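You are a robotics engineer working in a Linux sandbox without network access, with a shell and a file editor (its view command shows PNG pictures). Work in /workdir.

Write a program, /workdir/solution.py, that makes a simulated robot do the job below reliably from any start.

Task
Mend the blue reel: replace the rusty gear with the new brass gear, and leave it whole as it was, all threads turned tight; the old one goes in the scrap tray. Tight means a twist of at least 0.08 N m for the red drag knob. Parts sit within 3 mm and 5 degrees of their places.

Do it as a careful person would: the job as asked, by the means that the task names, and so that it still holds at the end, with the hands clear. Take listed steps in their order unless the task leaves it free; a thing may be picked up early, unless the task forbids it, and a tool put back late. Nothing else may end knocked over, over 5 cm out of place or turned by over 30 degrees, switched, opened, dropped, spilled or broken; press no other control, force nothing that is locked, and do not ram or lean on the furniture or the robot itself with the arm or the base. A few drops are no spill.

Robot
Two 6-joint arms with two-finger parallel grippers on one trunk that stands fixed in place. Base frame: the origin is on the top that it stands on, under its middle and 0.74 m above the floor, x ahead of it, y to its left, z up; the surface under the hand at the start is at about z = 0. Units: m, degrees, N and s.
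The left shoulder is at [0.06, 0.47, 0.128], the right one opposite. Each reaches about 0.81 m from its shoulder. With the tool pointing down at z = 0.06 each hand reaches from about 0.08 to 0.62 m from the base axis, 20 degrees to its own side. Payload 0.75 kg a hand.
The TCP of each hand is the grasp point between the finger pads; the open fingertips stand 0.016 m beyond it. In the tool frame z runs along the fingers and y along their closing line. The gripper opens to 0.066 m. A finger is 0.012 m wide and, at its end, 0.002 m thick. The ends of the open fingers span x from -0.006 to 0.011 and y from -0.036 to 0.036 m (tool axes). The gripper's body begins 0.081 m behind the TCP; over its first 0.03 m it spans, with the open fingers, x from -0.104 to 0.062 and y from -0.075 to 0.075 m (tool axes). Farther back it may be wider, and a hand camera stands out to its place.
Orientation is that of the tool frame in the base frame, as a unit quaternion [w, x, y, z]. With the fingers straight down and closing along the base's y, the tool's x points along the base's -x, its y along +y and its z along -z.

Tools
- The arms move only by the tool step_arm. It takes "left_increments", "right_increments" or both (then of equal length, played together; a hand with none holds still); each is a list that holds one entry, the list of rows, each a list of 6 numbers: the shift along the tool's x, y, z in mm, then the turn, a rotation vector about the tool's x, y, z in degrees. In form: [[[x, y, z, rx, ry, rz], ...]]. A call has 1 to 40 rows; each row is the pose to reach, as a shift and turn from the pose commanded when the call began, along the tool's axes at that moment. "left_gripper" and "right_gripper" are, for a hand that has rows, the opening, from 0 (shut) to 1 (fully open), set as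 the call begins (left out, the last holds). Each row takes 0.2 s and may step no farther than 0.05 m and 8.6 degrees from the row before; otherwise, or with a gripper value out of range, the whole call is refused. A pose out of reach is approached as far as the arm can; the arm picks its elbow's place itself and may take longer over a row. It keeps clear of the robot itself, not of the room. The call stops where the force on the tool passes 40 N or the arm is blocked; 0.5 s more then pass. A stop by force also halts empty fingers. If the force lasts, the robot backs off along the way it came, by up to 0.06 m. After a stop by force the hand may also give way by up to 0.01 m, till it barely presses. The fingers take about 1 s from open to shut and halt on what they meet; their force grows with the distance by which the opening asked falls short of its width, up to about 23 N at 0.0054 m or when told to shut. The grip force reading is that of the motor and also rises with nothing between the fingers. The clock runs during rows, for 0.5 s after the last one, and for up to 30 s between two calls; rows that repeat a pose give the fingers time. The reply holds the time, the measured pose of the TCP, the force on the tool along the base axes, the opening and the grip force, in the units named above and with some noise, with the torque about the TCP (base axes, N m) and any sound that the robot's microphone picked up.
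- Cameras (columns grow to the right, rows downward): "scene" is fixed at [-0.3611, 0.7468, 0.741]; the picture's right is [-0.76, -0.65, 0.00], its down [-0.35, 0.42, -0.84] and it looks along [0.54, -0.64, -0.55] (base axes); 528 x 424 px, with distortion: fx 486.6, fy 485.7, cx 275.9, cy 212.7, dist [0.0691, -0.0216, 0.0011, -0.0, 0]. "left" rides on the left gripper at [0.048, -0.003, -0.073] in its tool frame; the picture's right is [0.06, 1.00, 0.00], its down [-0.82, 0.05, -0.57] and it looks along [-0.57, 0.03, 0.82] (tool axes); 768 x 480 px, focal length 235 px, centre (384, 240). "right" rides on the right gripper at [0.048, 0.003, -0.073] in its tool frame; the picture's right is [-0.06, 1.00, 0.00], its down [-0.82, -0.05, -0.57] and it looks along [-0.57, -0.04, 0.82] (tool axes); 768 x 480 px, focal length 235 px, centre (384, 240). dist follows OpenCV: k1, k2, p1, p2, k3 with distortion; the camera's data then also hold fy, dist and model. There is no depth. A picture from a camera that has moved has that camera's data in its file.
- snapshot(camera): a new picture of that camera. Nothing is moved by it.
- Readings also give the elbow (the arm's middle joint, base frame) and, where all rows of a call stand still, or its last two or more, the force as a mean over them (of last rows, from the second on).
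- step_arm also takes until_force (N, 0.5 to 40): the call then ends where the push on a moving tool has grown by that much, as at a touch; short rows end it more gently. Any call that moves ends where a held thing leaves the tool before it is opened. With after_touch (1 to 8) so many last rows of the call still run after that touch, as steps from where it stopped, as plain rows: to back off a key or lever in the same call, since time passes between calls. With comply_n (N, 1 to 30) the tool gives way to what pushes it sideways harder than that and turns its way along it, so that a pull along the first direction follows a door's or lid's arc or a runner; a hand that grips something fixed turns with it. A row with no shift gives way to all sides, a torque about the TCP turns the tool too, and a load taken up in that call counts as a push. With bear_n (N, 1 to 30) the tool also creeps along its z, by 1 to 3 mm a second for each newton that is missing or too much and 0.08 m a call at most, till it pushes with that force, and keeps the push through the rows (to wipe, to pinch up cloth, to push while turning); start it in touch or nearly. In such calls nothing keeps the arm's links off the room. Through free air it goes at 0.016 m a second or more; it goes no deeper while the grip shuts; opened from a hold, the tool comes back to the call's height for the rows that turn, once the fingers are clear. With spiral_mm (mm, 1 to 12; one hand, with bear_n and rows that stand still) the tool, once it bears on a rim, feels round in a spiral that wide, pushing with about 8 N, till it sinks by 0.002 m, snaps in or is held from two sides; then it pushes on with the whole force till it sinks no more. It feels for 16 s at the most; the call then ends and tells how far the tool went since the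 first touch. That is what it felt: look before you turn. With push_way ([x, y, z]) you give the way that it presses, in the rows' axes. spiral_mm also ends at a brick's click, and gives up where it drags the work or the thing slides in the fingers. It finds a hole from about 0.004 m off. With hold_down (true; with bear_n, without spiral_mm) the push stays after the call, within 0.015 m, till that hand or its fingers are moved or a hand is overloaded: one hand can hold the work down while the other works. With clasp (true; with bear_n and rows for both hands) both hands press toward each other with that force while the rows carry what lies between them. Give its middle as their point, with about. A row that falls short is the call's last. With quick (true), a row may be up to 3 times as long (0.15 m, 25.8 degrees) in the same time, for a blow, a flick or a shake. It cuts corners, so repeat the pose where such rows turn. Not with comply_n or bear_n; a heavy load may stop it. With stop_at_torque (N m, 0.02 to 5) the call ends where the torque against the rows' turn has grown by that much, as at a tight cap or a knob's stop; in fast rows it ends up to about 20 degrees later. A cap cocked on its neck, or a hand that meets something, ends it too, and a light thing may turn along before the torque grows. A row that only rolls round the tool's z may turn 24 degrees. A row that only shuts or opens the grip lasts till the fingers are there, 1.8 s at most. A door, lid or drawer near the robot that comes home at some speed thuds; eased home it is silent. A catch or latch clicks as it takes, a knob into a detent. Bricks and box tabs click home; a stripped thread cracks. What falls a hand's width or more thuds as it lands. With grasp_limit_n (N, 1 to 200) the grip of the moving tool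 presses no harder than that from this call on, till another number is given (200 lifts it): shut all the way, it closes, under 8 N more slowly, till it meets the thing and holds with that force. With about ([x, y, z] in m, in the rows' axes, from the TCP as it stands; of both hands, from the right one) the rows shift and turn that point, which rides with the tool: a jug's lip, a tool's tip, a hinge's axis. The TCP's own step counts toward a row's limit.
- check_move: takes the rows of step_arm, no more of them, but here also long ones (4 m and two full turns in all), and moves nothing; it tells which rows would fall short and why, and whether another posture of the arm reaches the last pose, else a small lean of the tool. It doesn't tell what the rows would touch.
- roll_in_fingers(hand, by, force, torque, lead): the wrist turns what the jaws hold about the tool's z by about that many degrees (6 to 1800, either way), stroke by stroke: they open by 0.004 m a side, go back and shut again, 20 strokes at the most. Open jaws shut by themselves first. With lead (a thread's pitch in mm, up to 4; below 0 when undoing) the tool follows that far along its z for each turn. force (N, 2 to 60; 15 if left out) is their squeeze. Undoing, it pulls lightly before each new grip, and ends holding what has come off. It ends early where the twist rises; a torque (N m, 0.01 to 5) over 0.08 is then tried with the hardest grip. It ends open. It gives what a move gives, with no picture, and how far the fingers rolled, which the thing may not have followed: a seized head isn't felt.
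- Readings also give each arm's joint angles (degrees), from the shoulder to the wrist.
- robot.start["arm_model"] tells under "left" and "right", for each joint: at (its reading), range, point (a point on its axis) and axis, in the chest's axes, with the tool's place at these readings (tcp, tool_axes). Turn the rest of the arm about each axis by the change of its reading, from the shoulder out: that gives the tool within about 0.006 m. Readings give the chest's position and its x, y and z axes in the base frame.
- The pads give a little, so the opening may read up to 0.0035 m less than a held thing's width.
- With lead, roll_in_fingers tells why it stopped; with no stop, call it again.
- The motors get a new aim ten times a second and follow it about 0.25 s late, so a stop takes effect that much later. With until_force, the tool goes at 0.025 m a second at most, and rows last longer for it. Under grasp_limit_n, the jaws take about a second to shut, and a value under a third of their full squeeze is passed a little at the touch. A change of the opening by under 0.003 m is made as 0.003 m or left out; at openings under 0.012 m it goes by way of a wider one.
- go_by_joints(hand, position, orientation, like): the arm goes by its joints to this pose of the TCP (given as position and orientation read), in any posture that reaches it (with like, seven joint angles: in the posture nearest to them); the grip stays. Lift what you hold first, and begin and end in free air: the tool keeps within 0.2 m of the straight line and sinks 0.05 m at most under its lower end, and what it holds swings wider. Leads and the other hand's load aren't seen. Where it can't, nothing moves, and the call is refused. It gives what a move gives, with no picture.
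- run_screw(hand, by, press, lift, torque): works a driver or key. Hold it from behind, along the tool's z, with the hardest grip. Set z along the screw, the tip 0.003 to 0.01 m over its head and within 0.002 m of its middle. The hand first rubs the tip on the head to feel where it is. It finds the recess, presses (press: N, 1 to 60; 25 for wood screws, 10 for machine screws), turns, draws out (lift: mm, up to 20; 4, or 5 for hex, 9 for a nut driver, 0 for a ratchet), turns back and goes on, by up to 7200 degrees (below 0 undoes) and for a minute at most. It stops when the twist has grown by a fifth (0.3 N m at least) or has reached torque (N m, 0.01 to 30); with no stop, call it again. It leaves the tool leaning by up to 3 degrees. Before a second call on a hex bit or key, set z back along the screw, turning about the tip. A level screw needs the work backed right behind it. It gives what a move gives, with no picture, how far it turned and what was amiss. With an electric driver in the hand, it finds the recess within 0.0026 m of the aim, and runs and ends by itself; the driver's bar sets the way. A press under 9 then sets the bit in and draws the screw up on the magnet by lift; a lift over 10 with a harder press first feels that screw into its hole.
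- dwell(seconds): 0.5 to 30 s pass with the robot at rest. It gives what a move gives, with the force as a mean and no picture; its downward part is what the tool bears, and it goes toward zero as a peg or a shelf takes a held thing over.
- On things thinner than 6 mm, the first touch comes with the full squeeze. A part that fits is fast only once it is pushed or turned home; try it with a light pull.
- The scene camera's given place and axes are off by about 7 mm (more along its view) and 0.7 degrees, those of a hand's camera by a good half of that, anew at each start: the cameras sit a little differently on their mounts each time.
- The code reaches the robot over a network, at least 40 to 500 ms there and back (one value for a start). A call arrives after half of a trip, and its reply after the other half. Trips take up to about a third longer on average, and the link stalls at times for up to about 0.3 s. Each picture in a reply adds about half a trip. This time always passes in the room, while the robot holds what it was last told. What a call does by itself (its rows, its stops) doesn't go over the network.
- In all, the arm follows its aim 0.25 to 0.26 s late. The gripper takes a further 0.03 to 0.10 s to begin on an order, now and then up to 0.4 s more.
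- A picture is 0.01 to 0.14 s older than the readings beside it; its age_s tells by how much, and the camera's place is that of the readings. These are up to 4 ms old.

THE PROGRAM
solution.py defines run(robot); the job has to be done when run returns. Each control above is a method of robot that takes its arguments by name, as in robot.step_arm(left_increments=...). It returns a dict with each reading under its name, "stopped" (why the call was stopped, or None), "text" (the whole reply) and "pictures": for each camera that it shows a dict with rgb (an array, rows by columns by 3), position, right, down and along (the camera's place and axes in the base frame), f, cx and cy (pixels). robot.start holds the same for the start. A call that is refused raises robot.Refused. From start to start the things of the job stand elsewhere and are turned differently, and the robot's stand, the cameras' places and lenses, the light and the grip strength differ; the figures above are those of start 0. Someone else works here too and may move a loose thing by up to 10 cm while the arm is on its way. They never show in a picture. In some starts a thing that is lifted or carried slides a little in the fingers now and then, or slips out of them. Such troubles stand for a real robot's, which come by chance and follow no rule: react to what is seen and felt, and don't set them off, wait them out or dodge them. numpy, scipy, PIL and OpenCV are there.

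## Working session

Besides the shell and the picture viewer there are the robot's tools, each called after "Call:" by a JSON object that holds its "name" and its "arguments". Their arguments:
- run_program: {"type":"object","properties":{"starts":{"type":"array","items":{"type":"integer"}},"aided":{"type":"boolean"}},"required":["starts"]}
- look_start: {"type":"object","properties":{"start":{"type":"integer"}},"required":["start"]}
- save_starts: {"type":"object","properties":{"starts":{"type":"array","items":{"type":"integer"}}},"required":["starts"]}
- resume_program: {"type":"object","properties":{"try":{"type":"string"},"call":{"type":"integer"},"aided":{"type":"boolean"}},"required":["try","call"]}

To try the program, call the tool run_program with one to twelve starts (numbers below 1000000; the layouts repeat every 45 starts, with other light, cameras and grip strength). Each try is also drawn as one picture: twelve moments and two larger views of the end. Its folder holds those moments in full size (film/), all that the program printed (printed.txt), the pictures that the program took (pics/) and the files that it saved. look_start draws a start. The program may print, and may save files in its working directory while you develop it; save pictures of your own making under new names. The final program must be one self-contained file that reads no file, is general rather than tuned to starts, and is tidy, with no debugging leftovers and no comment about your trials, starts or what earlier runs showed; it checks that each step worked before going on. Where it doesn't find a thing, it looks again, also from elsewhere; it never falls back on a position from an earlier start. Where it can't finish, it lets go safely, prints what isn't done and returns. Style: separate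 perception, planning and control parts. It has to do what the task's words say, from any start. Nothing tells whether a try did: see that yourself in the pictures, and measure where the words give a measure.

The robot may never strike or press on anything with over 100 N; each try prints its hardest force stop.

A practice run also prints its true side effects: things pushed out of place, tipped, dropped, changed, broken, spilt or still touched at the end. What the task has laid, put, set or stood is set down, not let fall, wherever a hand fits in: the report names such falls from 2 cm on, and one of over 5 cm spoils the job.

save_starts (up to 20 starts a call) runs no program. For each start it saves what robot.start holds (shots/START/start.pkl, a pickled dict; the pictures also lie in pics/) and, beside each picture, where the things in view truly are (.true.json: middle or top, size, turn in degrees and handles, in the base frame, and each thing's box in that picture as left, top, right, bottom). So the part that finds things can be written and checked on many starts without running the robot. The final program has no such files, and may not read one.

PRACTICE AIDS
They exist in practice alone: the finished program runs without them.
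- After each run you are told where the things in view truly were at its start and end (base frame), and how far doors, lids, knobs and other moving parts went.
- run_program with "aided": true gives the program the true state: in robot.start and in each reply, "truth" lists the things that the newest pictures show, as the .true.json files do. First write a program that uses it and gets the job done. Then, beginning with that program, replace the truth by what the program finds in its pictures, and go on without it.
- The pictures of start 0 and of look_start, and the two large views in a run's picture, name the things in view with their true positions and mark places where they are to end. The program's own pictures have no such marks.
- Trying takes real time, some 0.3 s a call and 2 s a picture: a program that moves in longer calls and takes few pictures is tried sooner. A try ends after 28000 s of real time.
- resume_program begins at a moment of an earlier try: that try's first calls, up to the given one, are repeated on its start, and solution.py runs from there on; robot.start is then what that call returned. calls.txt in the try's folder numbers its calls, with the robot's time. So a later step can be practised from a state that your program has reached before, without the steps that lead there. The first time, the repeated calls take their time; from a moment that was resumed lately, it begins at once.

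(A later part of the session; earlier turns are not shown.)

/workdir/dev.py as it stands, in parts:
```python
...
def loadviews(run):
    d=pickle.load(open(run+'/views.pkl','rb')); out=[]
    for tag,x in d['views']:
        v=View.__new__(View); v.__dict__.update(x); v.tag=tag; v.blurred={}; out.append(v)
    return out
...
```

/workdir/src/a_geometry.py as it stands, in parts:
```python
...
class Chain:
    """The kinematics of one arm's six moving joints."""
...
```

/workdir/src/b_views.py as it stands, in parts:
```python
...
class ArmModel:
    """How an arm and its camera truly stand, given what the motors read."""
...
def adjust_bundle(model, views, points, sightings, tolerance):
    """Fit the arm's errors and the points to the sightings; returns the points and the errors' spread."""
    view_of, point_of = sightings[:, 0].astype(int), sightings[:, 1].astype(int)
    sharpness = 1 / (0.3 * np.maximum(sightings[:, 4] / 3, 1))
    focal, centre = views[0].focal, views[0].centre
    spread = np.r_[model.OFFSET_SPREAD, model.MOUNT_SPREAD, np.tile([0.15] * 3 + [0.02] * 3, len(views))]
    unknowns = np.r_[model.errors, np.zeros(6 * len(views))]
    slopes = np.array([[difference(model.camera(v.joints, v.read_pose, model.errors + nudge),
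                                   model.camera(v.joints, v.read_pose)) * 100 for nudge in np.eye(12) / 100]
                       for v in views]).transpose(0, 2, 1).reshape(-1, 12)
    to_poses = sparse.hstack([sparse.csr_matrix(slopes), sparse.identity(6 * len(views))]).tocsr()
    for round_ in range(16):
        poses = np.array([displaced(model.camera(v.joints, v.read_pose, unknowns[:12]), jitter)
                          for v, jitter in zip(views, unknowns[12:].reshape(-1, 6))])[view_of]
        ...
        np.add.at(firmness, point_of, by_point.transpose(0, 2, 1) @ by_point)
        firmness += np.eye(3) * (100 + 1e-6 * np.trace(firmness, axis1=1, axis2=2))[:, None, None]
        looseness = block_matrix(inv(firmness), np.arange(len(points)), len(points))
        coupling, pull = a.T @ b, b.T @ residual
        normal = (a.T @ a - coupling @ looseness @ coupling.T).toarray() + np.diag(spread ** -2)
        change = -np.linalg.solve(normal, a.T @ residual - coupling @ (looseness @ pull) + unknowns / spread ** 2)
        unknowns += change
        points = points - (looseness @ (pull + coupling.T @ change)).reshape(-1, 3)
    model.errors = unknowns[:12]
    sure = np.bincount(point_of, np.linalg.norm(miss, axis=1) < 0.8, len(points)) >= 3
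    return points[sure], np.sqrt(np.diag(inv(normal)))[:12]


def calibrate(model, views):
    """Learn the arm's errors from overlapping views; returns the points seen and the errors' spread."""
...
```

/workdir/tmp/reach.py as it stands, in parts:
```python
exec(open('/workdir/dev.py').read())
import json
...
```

```bash
cd /workdir && cat > tmp/cal1.py <<'EOF'
exec(open('/workdir/dev.py').read())
src=open('/workdir/src/b_views.py').read()
src=src.replace("np.tile([0.15] * 3 + [0.02] * 3, len(views))","np.tile(JIT, len(views))").replace("    model.errors = unknowns[:12]\n","    model.errors = unknowns[:12]; model.jit=unknowns[12:].reshape(-1,6); model.rms=np.median(np.linalg.norm(miss,axis=1)); model.counts=np.bincount(view_of[np.linalg.norm(miss,axis=1)<.8],minlength=len(views))\n")
exec(src)
for n in (1,3,5,10,13,15,18,25,36,40,43,44):
    run=f'runs/017_start{n}'; d=pickle.load(open(run+'/views.pkl','rb')); A=loadviews(run)
    for s in ('right',):
        V=[v for v in A if v.tag.startswith(s)]
        for JIT in ([.15]*3+[.02]*3,[1.5]*3+[.5]*3):
            M=ArmModel(Chain(d['start'],s)); pts,sp=calibrate(M,V)
            print(n,s,M.errors.round(1)[[1,2,3,4,6,7,8,9,10,11]],len(pts),'med %.2f'%M.rms,'jit',M.jit.std(0).round(2),'tab %.1f'%(1e3*np.median(pts[np.abs(pts[:,2])<.01,2])),M.counts.min())
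EOF
python tmp/cal1.py
```

```text
1 right [-0.3 -0.   0.1  1.4 -2.  -3.2 -4.9  0.5  1.8 -2.6] 229 med 0.28 jit [0.1  0.1  0.08 0.01 0.01 0.01] tab 4.5 22
1 right [-0.5  0.4  0.   1.1 -2.  -3.4 -4.   0.5  1.8 -2.5] 239 med 0.27 jit [0.41 0.42 0.2  0.06 0.08 0.06] tab 3.5 29
3 right [-0.1  0.3 -3.5 -0.4  1.1  3.4  4.   0.   1.6 -1.9] 214 med 0.23 jit [0.08 0.06 0.09 0.01 0.   0.01] tab 2.8 22
3 right [ 0.   0.1 -3.3 -0.2  0.9  3.7  3.3  0.   1.5 -1.8] 212 med 0.22 jit [0.45 0.37 0.24 0.08 0.05 0.06] tab 2.7 22
5 right [-0.  -0.2  1.  -0.5  1.6 -1.8 -3.5  0.1 -0.4  0.8] 187 med 0.28 jit [0.1  0.1  0.05 0.02 0.01 0.01] tab 1.2 40
5 right [-0.5  0.4  0.8 -0.8  1.  -1.2 -3.3  0.1 -0.3  0.8] 197 med 0.27 jit [0.97 0.72 0.77 0.15 0.19 0.06] tab 5.0 39
10 right [-0.  -0.3  1.   1.4 -4.5 -1.8 -8.6 -0.1  1.5 -2.2] 203 med 0.27 jit [0.07 0.1  0.05 0.01 0.01 0.01] tab 4.5 31
10 right [-0.1  0.2  0.9  1.  -2.8 -2.  -6.6  0.   1.3 -2. ] 200 med 0.26 jit [0.5  0.51 0.84 0.04 0.11 0.08] tab 1.4 28
13 right [-0.6 -0.1 -0.1 -1.7  1.5  4.  10.   0.2 -2.   3. ] 215 med 0.23 jit [0.05 0.08 0.07 0.01 0.01 0.01] tab 3.3 32
13 right [-0.8 -0.6 -0.2 -1.4  1.6  4.   9.7  0.2 -2.1  2.9] 222 med 0.22 jit [0.37 0.37 0.69 0.09 0.05 0.1 ] tab 7.3 32
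15 right [-0.1 -0.4  0.1 -1.4 -5.   2.8 -2.4  0.3  1.5 -1.3] 245 med 0.22 jit [0.1  0.08 0.11 0.02 0.01 0.01] tab 2.8 38
15 right [-0.2 -0.5  0.1 -1.3 -4.3  2.1 -1.8  0.2  1.3 -1.2] 249 med 0.22 jit [0.55 0.32 0.34 0.08 0.1  0.07] tab 3.2 41
18 right [ 0.4  0.1  1.6 -1.  -1.2  2.9  0.1  0.3  1.4 -2.2] 135 med 0.26 jit [0.07 0.08 0.05 0.01 0.01 0.01] tab 3.0 18
18 right [-0.2 -0.3  1.5 -0.4 -1.2  3.2  0.2  0.3  1.3 -2.1] 131 med 0.25 jit [0.56 0.68 0.7  0.18 0.08 0.14] tab 5.7 14
25 right [ 0.   0.4  0.9 -2.2  2.2  0.2 -0.5  0.4 -0.6  0.5] 109 med 0.27 jit [0.07 0.08 0.05 0.01 0.01 0.01] tab 3.1 23
25 right [-0.5 -0.2  0.8 -1.7  2.9 -1.4  1.1  0.3 -0.7  0.5] 97 med 0.24 jit [0.72 0.71 0.75 0.1  0.13 0.12] tab 4.8 26
36 right [ 0.5  0.   4.3  0.4  3.9 -0.7 -9.4  0.2 -1.8  2.1] 140 med 0.26 jit [0.06 0.07 0.08 0.01 0.01 0.01] tab 1.3 18
36 right [ 0.7  0.3  4.  -0.1  4.7 -2.1 -7.3  0.1 -1.8  2.1] 144 med 0.25 jit [0.75 0.71 0.46 0.13 0.11 0.11] tab -4.2 24
40 right [ 0.2 -0.3  0.2 -0.9 -3.1 -0.9  0.7  0.6  1.1 -1.9] 192 med 0.23 jit [0.06 0.05 0.07 0.01 0.01 0.01] tab 0.8 35
40 right [ 0.1 -0.8  0.2 -0.6 -2.4 -0.9  0.5  0.6  1.  -1.9] 191 med 0.24 jit [0.58 0.19 0.27 0.04 0.11 0.06] tab 4.2 34
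43 right [-0.   0.2  4.3 -0.7 -4.7  0.9 -1.3 -0.1  3.  -4.6] 213 med 0.28 jit [0.07 0.06 0.06 0.01 0.01 0.01] tab 1.4 30
43 right [-0.4 -0.   4.1 -0.2 -4.   1.  -1.1 -0.   2.8 -4.3] 218 med 0.27 jit [0.63 0.33 0.45 0.11 0.14 0.08] tab 5.3 32
44 right [ -0.2  -0.1  -1.3  -1.4   5.8  -2.4 -14.4  -0.1  -2.1   3. ] 278 med 0.27 jit [0.07 0.07 0.07 0.01 0.01 0.01] tab 5.3 20
44 right [ -0.2   0.4  -1.4  -1.4   5.4  -1.9 -12.4   0.   -2.    3.1] 278 med 0.27 jit [0.71 0.85 0.61 0.16 0.17 0.08] tab 3.9 25
```

```bash
cd /workdir && ls && cat src/a_geometry.py src/b_views.py
```

```text
__pycache__
ba0.py
ba1.py
dev.py
lib0.py
pics
runs
shots
solution.py
src
start0
tmp
"""Replace the rusty gear of the fishing reel with the brass one.

Lengths are in metres and angles in degrees unless a name says otherwise.
Poses are 4 x 4 matrices in the base frame.
"""
from dataclasses import dataclass

import cv2
import numpy as np
import scipy.sparse as sparse
from scipy.ndimage import map_coordinates
from scipy.optimize import least_squares
from scipy.spatial.transform import Rotation

# =============================================================================
# Geometry
# =============================================================================

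MM = 0.001
UP = np.array([0.0, 0.0, 1.0])
inv = np.linalg.inv


class Trouble(Exception):
    """A step could not be done."""


def unit(v):
    return v / np.linalg.norm(v, axis=-1, keepdims=True)


def turn(axis, angle):
    return Rotation.from_euler(axis, angle, degrees=True).as_matrix()


def nearest_rotation(matrix):
    u, _, v = np.linalg.svd(matrix)
    return u @ v


def make_pose(rotation, position):
    pose = np.eye(4)
    pose[:3, :3], pose[:3, 3] = rotation, position
    return pose


def pose_of(step):
    """The pose for a shift in mm and a rotation vector in degrees."""
    return make_pose(Rotation.from_rotvec(step[3:], degrees=True).as_matrix(), np.asarray(step[:3]) * MM)


def step_of(pose):
    """The shift in mm and the rotation vector in degrees of a pose."""
    return np.r_[pose[:3, 3] / MM, Rotation.from_matrix(pose[:3, :3]).as_rotvec(degrees=True)]


def difference(to, start):
    """Shift (mm) and turn (degrees) from one pose to another, along the base axes."""
    return step_of(make_pose(to[:3, :3] @ start[:3, :3].T, to[:3, 3] - start[:3, 3]))


def displaced(pose, step):
    """The pose moved by a shift (mm) and a turn (degrees) along the base axes."""
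    change = pose_of(step)
    return make_pose(change[:3, :3] @ pose[:3, :3], pose[:3, 3] + change[:3, 3])


def raised(pose, height):
    return make_pose(pose[:3, :3], pose[:3, 3] + height * UP)


def apply(pose, points):
    return np.asarray(points) @ pose[:3, :3].T + pose[:3, 3]


def pointing_down(position, heading, pitch=0.0, roll=0.0):
    """A tool pose with the fingers down and the hand's camera facing the heading."""
    rotation = turn('z', heading) @ turn('y', pitch) @ turn('x', roll) @ np.diag([-1.0, 1.0, -1.0])
    return make_pose(rotation, position)


def heading_of(pose):
    return np.degrees(np.arctan2(-pose[1, 0], -pose[0, 0]))


def cross_matrices(v):
    zero = np.zeros(len(v))
    return np.stack([zero, -v[:, 2], v[:, 1], v[:, 2], zero, -v[:, 0], -v[:, 1], v[:, 0], zero], 1).reshape(-1, 3, 3)


class Chain:
    """The kinematics of one arm's six moving joints."""

    def __init__(self, start, side):
        model = start['arm_model'][side]
        chest = make_pose(nearest_rotation(np.array(start['chest axes']).T), start['chest position'])
        self.moving = [j for j, (low, high) in enumerate(model['range']) if high > low]
        self.home = np.array(model['at'])[self.moving]
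        self.limits = np.array(model['range'])[self.moving]
        self.points = apply(chest, np.array(model['point'])[self.moving])
        self.axes = unit(np.array(model['axis'])[self.moving]) @ chest[:3, :3].T
        self.tool = chest @ make_pose(nearest_rotation(np.array(model['tool_axes']).T), model['tcp'])
        self.shoulder = self.points[1]

    def pose_and_jacobian(self, joints):
        """The tool's pose, and its shift (mm) and turn (degrees) per degree of each joint."""
        frame, points, axes = np.eye(4), [], []
        for point, axis, angle in zip(self.points, self.axes, np.radians(joints - self.home)):
            points.append(apply(frame, point))
            axes.append(frame[:3, :3] @ axis)
            rotation = cv2.Rodrigues(axis * angle)[0]
            frame = frame @ make_pose(rotation, point - rotation @ point)
        pose = frame @ self.tool
        shifts = np.radians(np.cross(axes, pose[:3, 3] - np.array(points))) / MM
        return pose, np.r_[shifts.T, np.array(axes).T]

    def pose(self, joints):
        return self.pose_and_jacobian(joints)[0]

    def solve(self, pose, guess):
        """The joint angles near the guess that reach the pose, or None."""
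        joints = np.array(guess, float)
        for _ in range(40):
            now, jacobian = self.pose_and_jacobian(joints)
            miss = difference(pose, now)
            if np.abs(miss).max() < 0.002:
                inside = (joints > self.limits[:, 0]) & (joints < self.limits[:, 1])
                return joints if inside.all() else None
            change = np.linalg.lstsq(jacobian, miss, rcond=1e-6)[0]
            joints += change * min(1.0, 15 / np.abs(change).max())
        return None

    def refine(self, joints, pose):
        """Joint angles that agree best with the rounded angles and the pose of one reading."""
        now, jacobian = self.pose_and_jacobian(joints)
        weights = 1 / np.array([0.12] * 3 + [0.06] * 3)
        matrix = np.r_[jacobian * weights[:, None], np.eye(6) / 0.04]
        return joints + np.linalg.lstsq(matrix, np.r_[difference(pose, now) * weights, np.zeros(6)], rcond=None)[0]


# =============================================================================
# Perception: cameras and the calibration of an arm from its own pictures
# =============================================================================

class ArmModel:
    """How an arm and its camera truly stand, given what the motors read."""

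    OFFSET_SPREAD = np.array([0.01, 1.5, 1.5, 1.5, 1.5, 0.01])
    MOUNT_SPREAD = np.array([5.0, 5.0, 5.0, 2.0, 2.0, 2.0])

    def __init__(self, chain):
        self.chain = chain
        self.errors = np.zeros(12)      # six joint offsets, then the camera's slip on its mount

    def tool(self, joints):
        return self.chain.pose(joints + self.errors[:6])

    def joints_for(self, pose, guess):
        joints = self.chain.solve(pose, guess + self.errors[:6])
        return None if joints is None else joints - self.errors[:6]

    def camera(self, joints, read_camera, errors=None):
        errors = self.errors if errors is None else errors
        correction = self.chain.pose(joints + errors[:6]) @ inv(self.chain.pose(joints))
        return correction @ read_camera @ pose_of(errors[6:])


class View:
    """One picture with the pose of its camera."""

    def __init__(self, picture, joints=None, gap=None):
        self.rgb = picture['rgb']
        axes = np.stack([picture['right'], picture['down'], picture['along']], 1)
        self.read_pose = make_pose(nearest_rotation(axes), picture['position'])
        self.pose = self.read_pose
        self.joints, self.gap = joints, gap
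        self.tool = None
        self.blurred = {}
        self.focal = np.array([picture['f'], picture.get('fy', picture['f'])])
        self.centre = np.array([picture['cx'], picture['cy']]) - 0.5
        self.distortion = np.array(picture.get('dist', np.zeros(5)), float)

    def correct(self, model):
        self.pose = model.camera(self.joints, self.read_pose)
        self.tool = model.tool(self.joints)
        return self

    @property
    def position(self):
        return self.pose[:3, 3]

    def log_colours(self, blur):
        """The picture in logarithms, in which differences don't depend on the light."""
        if blur not in self.blurred:
            self.blurred[blur] = np.log(cv2.GaussianBlur(self.rgb.astype(np.float32), (0, 0), blur) + 12)
        return self.blurred[blur]

    def project(self, points):
        local = (np.asarray(points) - self.position) @ self.pose[:3, :3]
        flat = local[..., :2] / np.maximum(local[..., 2:], 1e-4)
        if self.distortion.any():
            square = np.minimum((flat ** 2).sum(-1, keepdims=True), 1.5)
            flat = flat * (1 + self.distortion[0] * square + self.distortion[1] * square ** 2)
        return flat * self.focal + self.centre

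    def rays(self, pixels):
        bent = (np.asarray(pixels, float) - self.centre) / self.focal
        flat = bent
        for _ in range(4 if self.distortion.any() else 0):
            square = (flat ** 2).sum(-1, keepdims=True)
            flat = bent / (1 + self.distortion[0] * square + self.distortion[1] * square ** 2)
        return unit(np.concatenate([flat, np.ones(flat.shape[:-1] + (1,))], -1) @ self.pose[:3, :3].T)

    def on_level(self, pixels, height):
        """Where the rays through the pixels meet the level plane at this height."""
        rays = self.rays(pixels)
        return self.position + rays * (height - self.position[2]) / np.minimum(rays[..., 2:], -1e-3)

    def contains(self, pixels, margin=2):
        rows, columns = self.rgb.shape[:2]
        return ((pixels >= margin) & (pixels <= np.array([columns, rows]) - 1 - margin)).all(-1)


def meeting_point(origins, rays):
    """The point nearest to all rays, and the angle in degrees by which the rays spread."""
    across = np.eye(3) - rays[:, :, None] * rays[:, None, :]
    spread = np.degrees(np.sqrt(max(np.linalg.eigvalsh(across.mean(0))[0], 0)))
    return np.linalg.solve(across.sum(0) + 1e-9 * np.eye(3), np.einsum('nij,nj->i', across, origins)), spread


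def finger_shadow(views):
    """The pixels that stay dark in all views: the hand's own open fingers."""
    greys = np.stack([cv2.GaussianBlur(cv2.cvtColor(v.rgb, cv2.COLOR_RGB2GRAY), (0, 0), 1) for v in views])
    brightest = np.percentile(greys, 90, axis=0)
    return brightest < 0.45 * np.median(brightest[:len(brightest) // 3])


def find_features(view, hidden):
    grey = cv2.cvtColor(view.rgb, cv2.COLOR_RGB2GRAY)
    grey = cv2.convertScaleAbs(grey, alpha=float(np.clip(235 / np.percentile(grey, 98), 1, 3)))
    sift = cv2.SIFT_create(nfeatures=1500, contrastThreshold=0.012, enable_precise_upscale=True)
    keys, marks = sift.detectAndCompute(grey, (~hidden).astype(np.uint8))
    if marks is None:
        return np.zeros((0, 2)), np.zeros(0), np.zeros((0, 128), np.float32)
    marks = np.sqrt(marks / (marks.sum(1, keepdims=True) + 1e-9))
    return np.array([k.pt for k in keys]), np.array([k.size for k in keys]), marks


def match_features(first, second, features_1, features_2, slack):
    """Pairs of like features whose rays meet within the slack (pixels)."""
    if min(len(features_1[0]), len(features_2[0])) < 2:
        return []
    rays_1, rays_2 = first.rays(features_1[0]), second.rays(features_2[0])
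    baseline = unit(second.position - first.position + 1e-9)
    off_plane = np.abs(unit(np.cross(baseline, rays_1)) @ rays_2.T) * first.focal[0]
    diverging = (rays_2 @ baseline)[None] > (rays_1 @ baseline)[:, None] + slack / first.focal[0]
    likeness = np.where((off_plane < slack) & ~diverging, features_1[2] @ features_2[2].T, 0)
    best = likeness.argmax(1)
    runner_up, winner = np.sqrt(np.maximum(2 - 2 * np.partition(likeness, -2, axis=1)[:, -2:], 0)).T
    good = (winner < 0.75 * runner_up) & (winner < 0.45) & (likeness.argmax(0)[best] == np.arange(len(best)))
    return list(zip(np.nonzero(good)[0], best[good]))


def link_features(views, features, slack):
    """Points seen in three or more views, and the sightings (view, point, column, row, size)."""
    first = np.cumsum([0] + [len(f[0]) for f in features])
    links = [(first[i] + a, first[j] + b) for i in range(len(views)) for j in range(i)
             for a, b in match_features(views[i], views[j], features[i], features[j], slack)]
    links = np.array(links, int).reshape(-1, 2)
    graph = sparse.coo_matrix((np.ones(len(links)), links.T), shape=(first[-1], first[-1]))
    labels = sparse.csgraph.connected_components(graph, directed=False)[1]
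    seen_in = np.repeat(np.arange(len(views)), np.diff(first))
    pixels, sizes = (np.concatenate([f[k] for f in features]) for k in (0, 1))
    rays = np.concatenate([v.rays(f[0]) for v, f in zip(views, features)])
    origins = np.array([v.position for v in views])[seen_in]
    points, sightings = [], []
    for label in np.nonzero(np.bincount(labels) >= 3)[0]:
        track = np.nonzero(labels == label)[0]
        track = track[np.bincount(seen_in[track])[seen_in[track]] == 1]
        if len(track) < 3:
            continue
        point, spread = meeting_point(origins[track], rays[track])
        if spread > 1.5 and (((point - origins[track]) * rays[track]).sum(1) > 0.04).all():
            sightings += [(seen_in[k], len(points), *pixels[k], sizes[k]) for k in track]
            points.append(point)
    return np.array(points).reshape(-1, 3), np.array(sightings).reshape(-1, 5)


def block_matrix(blocks, columns, count):
    """A sparse matrix with one block in each block row."""
    return sparse.bsr_matrix((blocks, columns, np.arange(len(blocks) + 1)),
                             shape=(len(blocks) * blocks.shape[1], count * blocks.shape[2])).tocsr()


def adjust_bundle(model, views, points, sightings, tolerance):
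    """Fit the arm's errors and the points to the sightings; returns the points and the errors' spread."""
    view_of, point_of = sightings[:, 0].astype(int), sightings[:, 1].astype(int)
    sharpness = 1 / (0.3 * np.maximum(sightings[:, 4] / 3, 1))
    focal, centre = views[0].focal, views[0].centre
    spread = np.r_[model.OFFSET_SPREAD, model.MOUNT_SPREAD, np.tile([0.15] * 3 + [0.02] * 3, len(views))]
    unknowns = np.r_[model.errors, np.zeros(6 * len(views))]
    slopes = np.array([[difference(model.camera(v.joints, v.read_pose, model.errors + nudge),
                                   model.camera(v.joints, v.read_pose)) * 100 for nudge in np.eye(12) / 100]
                       for v in views]).transpose(0, 2, 1).reshape(-1, 12)
    to_poses = sparse.hstack([sparse.csr_matrix(slopes), sparse.identity(6 * len(views))]).tocsr()
    for round_ in range(16):
        poses = np.array([displaced(model.camera(v.joints, v.read_pose, unknowns[:12]), jitter)
                          for v, jitter in zip(views, unknowns[12:].reshape(-1, 6))])[view_of]
        arm = points[point_of] - poses[:, :3, 3]
        local = np.einsum('nji,nj->ni', poses[:, :3, :3], arm)
        depth = np.maximum(local[:, 2:], 0.01)
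        miss = local[:, :2] / depth * focal + centre - sightings[:, 2:4]
        scale = max(0.5, tolerance * 0.65 ** round_)
        weight = sharpness / np.sqrt(1 + (miss ** 2).sum(1) / scale ** 2)
        slope = np.concatenate([np.broadcast_to(np.eye(2), (len(arm), 2, 2)), (-local[:, :2] / depth)[..., None]], 2)
        by_point = (slope * (focal * weight[:, None] / depth)[..., None]) @ poses[:, :3, :3].transpose(0, 2, 1)
        by_pose = np.concatenate([-by_point * MM, np.radians(by_point @ cross_matrices(arm))], 2)
        a = block_matrix(by_pose, view_of, len(views)) @ to_poses
        b = block_matrix(by_point, point_of, len(points))
        residual = (miss * weight[:, None]).ravel()
        firmness = np.zeros((len(points), 3, 3))
        np.add.at(firmness, point_of, by_point.transpose(0, 2, 1) @ by_point)
        firmness += np.eye(3) * (100 + 1e-6 * np.trace(firmness, axis1=1, axis2=2))[:, None, None]
        looseness = block_matrix(inv(firmness), np.arange(len(points)), len(points))
        coupling, pull = a.T @ b, b.T @ residual
        normal = (a.T @ a - coupling @ looseness @ coupling.T).toarray() + np.diag(spread ** -2)
        change = -np.linalg.solve(normal, a.T @ residual - coupling @ (looseness @ pull) + unknowns / spread ** 2)
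        unknowns += change
        points = points - (looseness @ (pull + coupling.T @ change)).reshape(-1, 3)
    model.errors = unknowns[:12]
    sure = np.bincount(point_of, np.linalg.norm(miss, axis=1) < 0.8, len(points)) >= 3
    return points[sure], np.sqrt(np.diag(inv(normal)))[:12]


def calibrate(model, views):
    """Learn the arm's errors from overlapping views; returns the points seen and the errors' spread."""
    hidden = cv2.dilate(finger_shadow(views).astype(np.uint8), np.ones((9, 9), np.uint8)) > 0
    features = [find_features(view, hidden) for view in views]
    for slack in (20, 2):
        points, sightings = link_features([v.correct(model) for v in views], features, slack)
        if len(points) < 20:
            return points, np.r_[model.OFFSET_SPREAD, model.MOUNT_SPREAD]
        points, spread = adjust_bundle(model, views, points, sightings, slack)
    for view in views:
        view.correct(model)
    return points, spread
```

```bash
cd /workdir && cat src/c_parts.py src/e_hand.py
```

```text
# =============================================================================
# Perception: round parts, found by fitting their outlines to pictures
# =============================================================================

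RED, YELLOW, DARK = np.array([0.7, -1.0, 0.3]), np.array([0.3, 0.7, -1.0]), -np.ones(3) / 3


@dataclass
class Ring:
    """A circle on a part (mm, from its foot) across which the colour changes."""
    radius: float
    height: float
    cue: object = None      # the tint that is stronger inside than outside; None for any change
    side: int = 0           # +1 or -1 if only the half near to or far from the camera shows
    thin: bool = False      # a line of that tint, not an edge
    weight: float = 1.0

    def probes(self, facing, pixel):
        """Points inside the outline, and for each of them those outside; facing is the camera's direction."""
        spread = np.radians(75 if self.side else 175)
        angles = np.arctan2(facing[1], facing[0]) + np.pi * (self.side < 0) + np.linspace(-spread, spread, 36)
        outward = np.c_[np.cos(angles), np.sin(angles), 0 * angles]
        points = (self.radius * outward + self.height * UP) * MM
        across = unit(np.cross(facing, np.cross(UP, outward)))
        across *= np.sign((across * outward).sum(1, keepdims=True)) * pixel
        if self.thin:
            return points, [points - 1.8 * across, points + 1.8 * across]
        return points - across, [points + across]


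@dataclass
class Flanks:
    """The two straight outlines of an upright cylinder (mm)."""
    radius: float
    low: float
    high: float
    cue: object = None
    weight: float = 1.0

    def probes(self, facing, pixel):
        outward = unit(np.cross(UP, facing)) * np.repeat([-1, 1], 18)[:, None]
        points = (self.radius * outward + np.tile(np.linspace(self.low, self.high, 18), 2)[:, None] * UP) * MM
        return points - outward * pixel, [points + outward * pixel]


def outline_scores(outlines, views, feet, rotation, reach):
    """How well the outlines fit the views, from 0 to 1, for each place of the foot; reach is in pixels."""
    total = np.zeros(len(feet))
    for view in views:
        colours = view.log_colours(0.6 * reach)
        offset = view.position - feet.mean(0)
        pixel = reach * (offset @ -view.pose[:3, 2]) / view.focal[0]

        def colours_at(points):
            pixels = view.project(feet[:, None] + points @ rotation.T).astype(np.float32)
            return cv2.remap(colours, pixels, None, cv2.INTER_LINEAR, borderMode=cv2.BORDER_REPLICATE)

        for outline in outlines:
            inside, outsides = outline.probes(unit(offset) @ rotation, pixel)
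            changes = colours_at(inside) - np.array([colours_at(outside) for outside in outsides])
            change = (np.linalg.norm(changes, axis=-1) / 2 if outline.cue is None else changes @ outline.cue).min(0)
            total += outline.weight * (change / (np.abs(change) + 0.25)).mean(1)
    return total / len(views) / sum(outline.weight for outline in outlines)


def fit_outlines(outlines, views, guess, radius, height_spread=0.0, rotation=np.eye(3)):
    """The foot of a part within the radius of the guess, and how well it fits."""
    pixel = min(np.linalg.norm(view.position - guess) for view in views) / views[0].focal[0]
    steps = np.arange(-radius, radius + pixel, max(1.5 * pixel, radius / 40))
    grid = np.stack(np.meshgrid(steps, steps, [0.0]), -1).reshape(-1, 3)
    feet = guess + grid[np.linalg.norm(grid, axis=1) <= radius] @ rotation.T
    best = feet[outline_scores(outlines, views, feet, rotation, 1.6).argmax()]
    shape = rotation * np.array([1.5 * pixel, 1.5 * pixel, height_spread])
    draws = np.random.default_rng(0).standard_normal((80, 3))
    draws = np.r_[draws, -draws]
    for round_ in range(9):
        feet = best + draws @ shape.T
        scores = outline_scores(outlines, views, feet, rotation, 1.6 if round_ < 2 else 1.0)
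        leaders = feet[np.argsort(-scores)[:24]]
        values, axes = np.linalg.eigh((leaders - best).T @ (leaders - best) / len(leaders))
        best, shape = leaders.mean(0), axes * np.sqrt(np.maximum(values, 0)) * 1.2
    return best, scores.max()


KNOB_LINES = [Ring(19, 0, RED, side=1), Ring(19, 3, RED, side=-1)]
SPOOL_LINES = [Ring(3.4, 52, DARK), Ring(28.2, 51.3, YELLOW, side=-1)]
BEARING_LINES = [Ring(6.1, 8, RED, thin=True, weight=3), Ring(8.4, 7.5, side=-1)]
SHAFT_LINES = [Flanks(2.8, -28, -2, weight=2), Ring(2.4, -0.7, side=-1)]


# =============================================================================
# Control: one arm with its gripper and camera
# =============================================================================

WAIST, SHOULDER, ELBOW, FOREARM, WRIST, ROLL = range(6)


class Hand:
    """Moves an arm to true poses, making up for the friction of its joints."""

    FULL_GAP = 0.066

    def __init__(self, robot, side):
        self.robot, self.side = robot, side
        self.chain = Chain(robot.start, side)
        self.model = ArmModel(self.chain)
        self.note(robot.start)
        self.aim = self.chain.pose(self.joints)     # the pose last commanded, in the motors' terms
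        self.aim_known = False
        self.bias = np.zeros(6)                     # what this arm's lag differs from the usual one

    def note(self, reply):
        w, x, y, z = reply[self.side + '_orientation']
        read = make_pose(Rotation.from_quat([x, y, z, w]).as_matrix(), reply[self.side + '_position'])
        self.joints = self.chain.refine(np.array(reply[self.side + '_joint angles'])[self.chain.moving], read)
        self.gap = reply[self.side + '_finger_gap']
        self.reply = reply

    @property
    def pose(self):
        return self.model.tool(self.joints)

    @property
    def position(self):
        return self.pose[:3, 3]

    def bearing(self, point):
        """The heading at which the wrist stands straight over this point."""
        offset = np.asarray(point)[:2] - self.chain.shoulder[:2]
        return np.degrees(np.arctan2(offset[1], offset[0]))

    def over(self, position, lean=0.0, spin=0.0, sway=0.0):
        """The pose at this position with the fingers leaning away from the shoulder, then spun about themselves."""
        return pointing_down(position, self.bearing(position), -lean, sway) @ pose_of([0, 0, 0, 0, 0, spin])

    def look(self):
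        picture = self.robot.snapshot(camera=self.side)['pictures'][self.side]
        return View(picture, self.joints, self.gap).correct(self.model)

    def joints_for(self, pose, guess=None):
        joints = self.model.joints_for(pose, self.joints if guess is None else guess)
        if joints is None:
            raise Trouble(f'the {self.side} arm cannot reach {pose[:3, 3].round(3)}')
        return joints

    def aim_for(self, joints, way=0.0):
        """The aim that leaves the joints at these angles; way is +1, -1 or 0 as each rises, sinks or rests."""
        lever = np.radians(np.linalg.norm((self.chain.pose(joints)[:3, 3] - self.chain.shoulder)[:2])) / MM
        rising = np.array([-0.18, 0.105 * lever - 0.62, -0.13, -0.18, -0.22, -0.20])
        sinking = np.array([0.16, 0.27 * lever + 0.30, 0.82, 0.17, 0.25, 0.22])
        return self.chain.pose(joints - self.bias - (rising + sinking) / 2 - way * (rising - sinking) / 2)

    def anchor(self):
        """Command a whole pose in free air, so that later rows count from a known one."""
        self.aim = self.aim_for(self.joints)
        x, y, z, w = Rotation.from_matrix(self.aim[:3, :3]).as_quat()
        self.note(self.robot.go_by_joints(hand=self.side, position=self.aim[:3, 3].tolist(), orientation=[w, x, y, z],
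                                          like=self.reply[self.side + '_joint angles']))
        self.aim_known = True

    def send(self, aims, gap=None, **options):
        """Play the aims as rows, split as the robot demands; returns why it stopped, or None."""
        rows, last = [], self.aim
        for aim in aims:
            step = step_of(inv(last) @ aim)
            longest_turn = 23.6 if np.abs(step[:5]).max() < 1e-6 else 8.4
            parts = int(np.ceil(max(np.linalg.norm(step[:3]) / 48, np.linalg.norm(step[3:]) / longest_turn, 1)))
            rows += [last @ pose_of(step * part / parts) for part in range(1, parts + 1)]
            last = aim
        if gap is not None:
            options[self.side + '_gripper'] = float(np.clip(gap / self.FULL_GAP, 0, 1))
        for first in range(0, len(rows), 40):
            batch = rows[first:first + 40]
            options[self.side + '_increments'] = [[step_of(inv(self.aim) @ aim).tolist() for aim in batch]]
            self.note(self.robot.step_arm(**options))
            self.aim = batch[-1]
            if self.reply['stopped']:
                self.aim, self.aim_known = self.aim_for(self.joints), False
                return self.reply['stopped']
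        return None

    def line(self, start, end, pace, guess):
        """Joint angles along a straight line that starts and ends gently; pace is the mean way a row."""
        step = difference(end, start)
        count = int(np.ceil(max(np.linalg.norm(step[:3]) * MM / pace, np.linalg.norm(step[3:]) / 4.5, 1))) + 1
        path = []
        for part in np.arange(1, count + 1) / count:
            eased = part - 0.7 * np.sin(2 * np.pi * part) / (2 * np.pi)
            path.append(self.joints_for(displaced(start, step * eased), path[-1] if path else guess))
        return path

    def play(self, path, **options):
        """Follow joint angles, leading each moving joint by its lag; a joint with next to no way rests."""
        aims, reached, way = [], self.joints, np.zeros(6)
        for joints in path:
            moving = (np.abs(joints - reached) > 0.08) | ((joints - reached) * way > 0)
            way = np.where(moving, np.sign(joints - reached), way)
            reached = np.where(moving, joints, reached)
            aims.append(self.aim_for(reached, way))
        return self.send(aims, **options)

    def move(self, *poses, pace=0.025, **options):
        """Go through the poses in straight lines; returns why it stopped, or None."""
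        path, start = [], self.pose
        for pose in poses:
            path += self.line(start, pose, pace, path[-1] if path else self.joints)
            start = pose
        return self.play(path, **options)

    def set_gap(self, gap, **options):
        """Open or shut the fingers while the arm rests."""
        rows = 1 + int(abs(gap - self.gap) / 0.02) if gap else 4
        self.send([self.aim_for(self.joints)] * rows, gap=gap, **options)

    def roll(self, angle, wait=0, step=23.5, **options):
        """Turn the wrist alone, clockwise as seen from above, after so many rows of waiting."""
        count = int(np.ceil(abs(angle) / step))
        angles = np.r_[np.zeros(wait), np.linspace(0, angle, count + 1)[1:]]
        return self.send([self.aim @ pose_of([0, 0, 0, 0, 0, a]) for a in angles], **options)

    def arc_to(self, carried, target, free):
        """The joint angles that bring a point riding with the tool onto the target, by the free joints alone."""
        joints = self.joints.copy()
        for _ in range(4):
            pose, jacobian = self.chain.pose_and_jacobian(joints + self.model.errors[:6])
            point = apply(pose, carried)
            slopes = jacobian[:3] + np.radians(np.cross(jacobian[3:].T, point - pose[:3, 3])).T / MM
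            joints[free] += np.linalg.lstsq(slopes[:, free], (target - point) / MM, rcond=None)[0]
        return joints

    def line_up(self, carried, target, tolerance=0.3 * MM):
        """Set waist and wrist so that the shoulder alone lowers a carried point onto the target.

        Joints stick and then jump, so each setting is made with a run-up and is checked by the readings.
        Returns the miss that is left."""
        run_up, lever = np.array([0.9, 0, 0, 0, -1.6, 0]), np.array([7.5, 0, 0, 0, 3.7, 0]) * MM
        trim = np.zeros(6)
        for attempt in range(9):
            wanted = self.arc_to(carried, target, [WAIST, SHOULDER, WRIST])
            miss = (self.joints - wanted) * lever
            amiss = np.abs(miss) > tolerance * (1 + 0.15 * max(attempt - 3, 0))
            if not amiss.any() or attempt == 8:
                return np.linalg.norm(miss)
            goal, way = np.where(amiss, wanted + trim, self.joints), np.sign(run_up) * amiss
            self.send([self.aim_for(goal - run_up * amiss, -way)] * 2
                      + [self.aim_for(goal - run_up * amiss * left, way) for left in (0.55, 0.2, 0.05, 0)])
            trim -= 0.6 * np.clip(self.joints - wanted, -0.5, 0.5) * amiss

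    def dip(self, carried, target, rows=4):
        """Lower a carried point to the target by the shoulder alone; returns how far above it the point stays."""
        wanted = self.arc_to(carried, target, [SHOULDER])
        self.play(np.linspace(self.joints, wanted, rows + 1)[1:])
        return apply(self.pose, carried)[2] - target[2]
```

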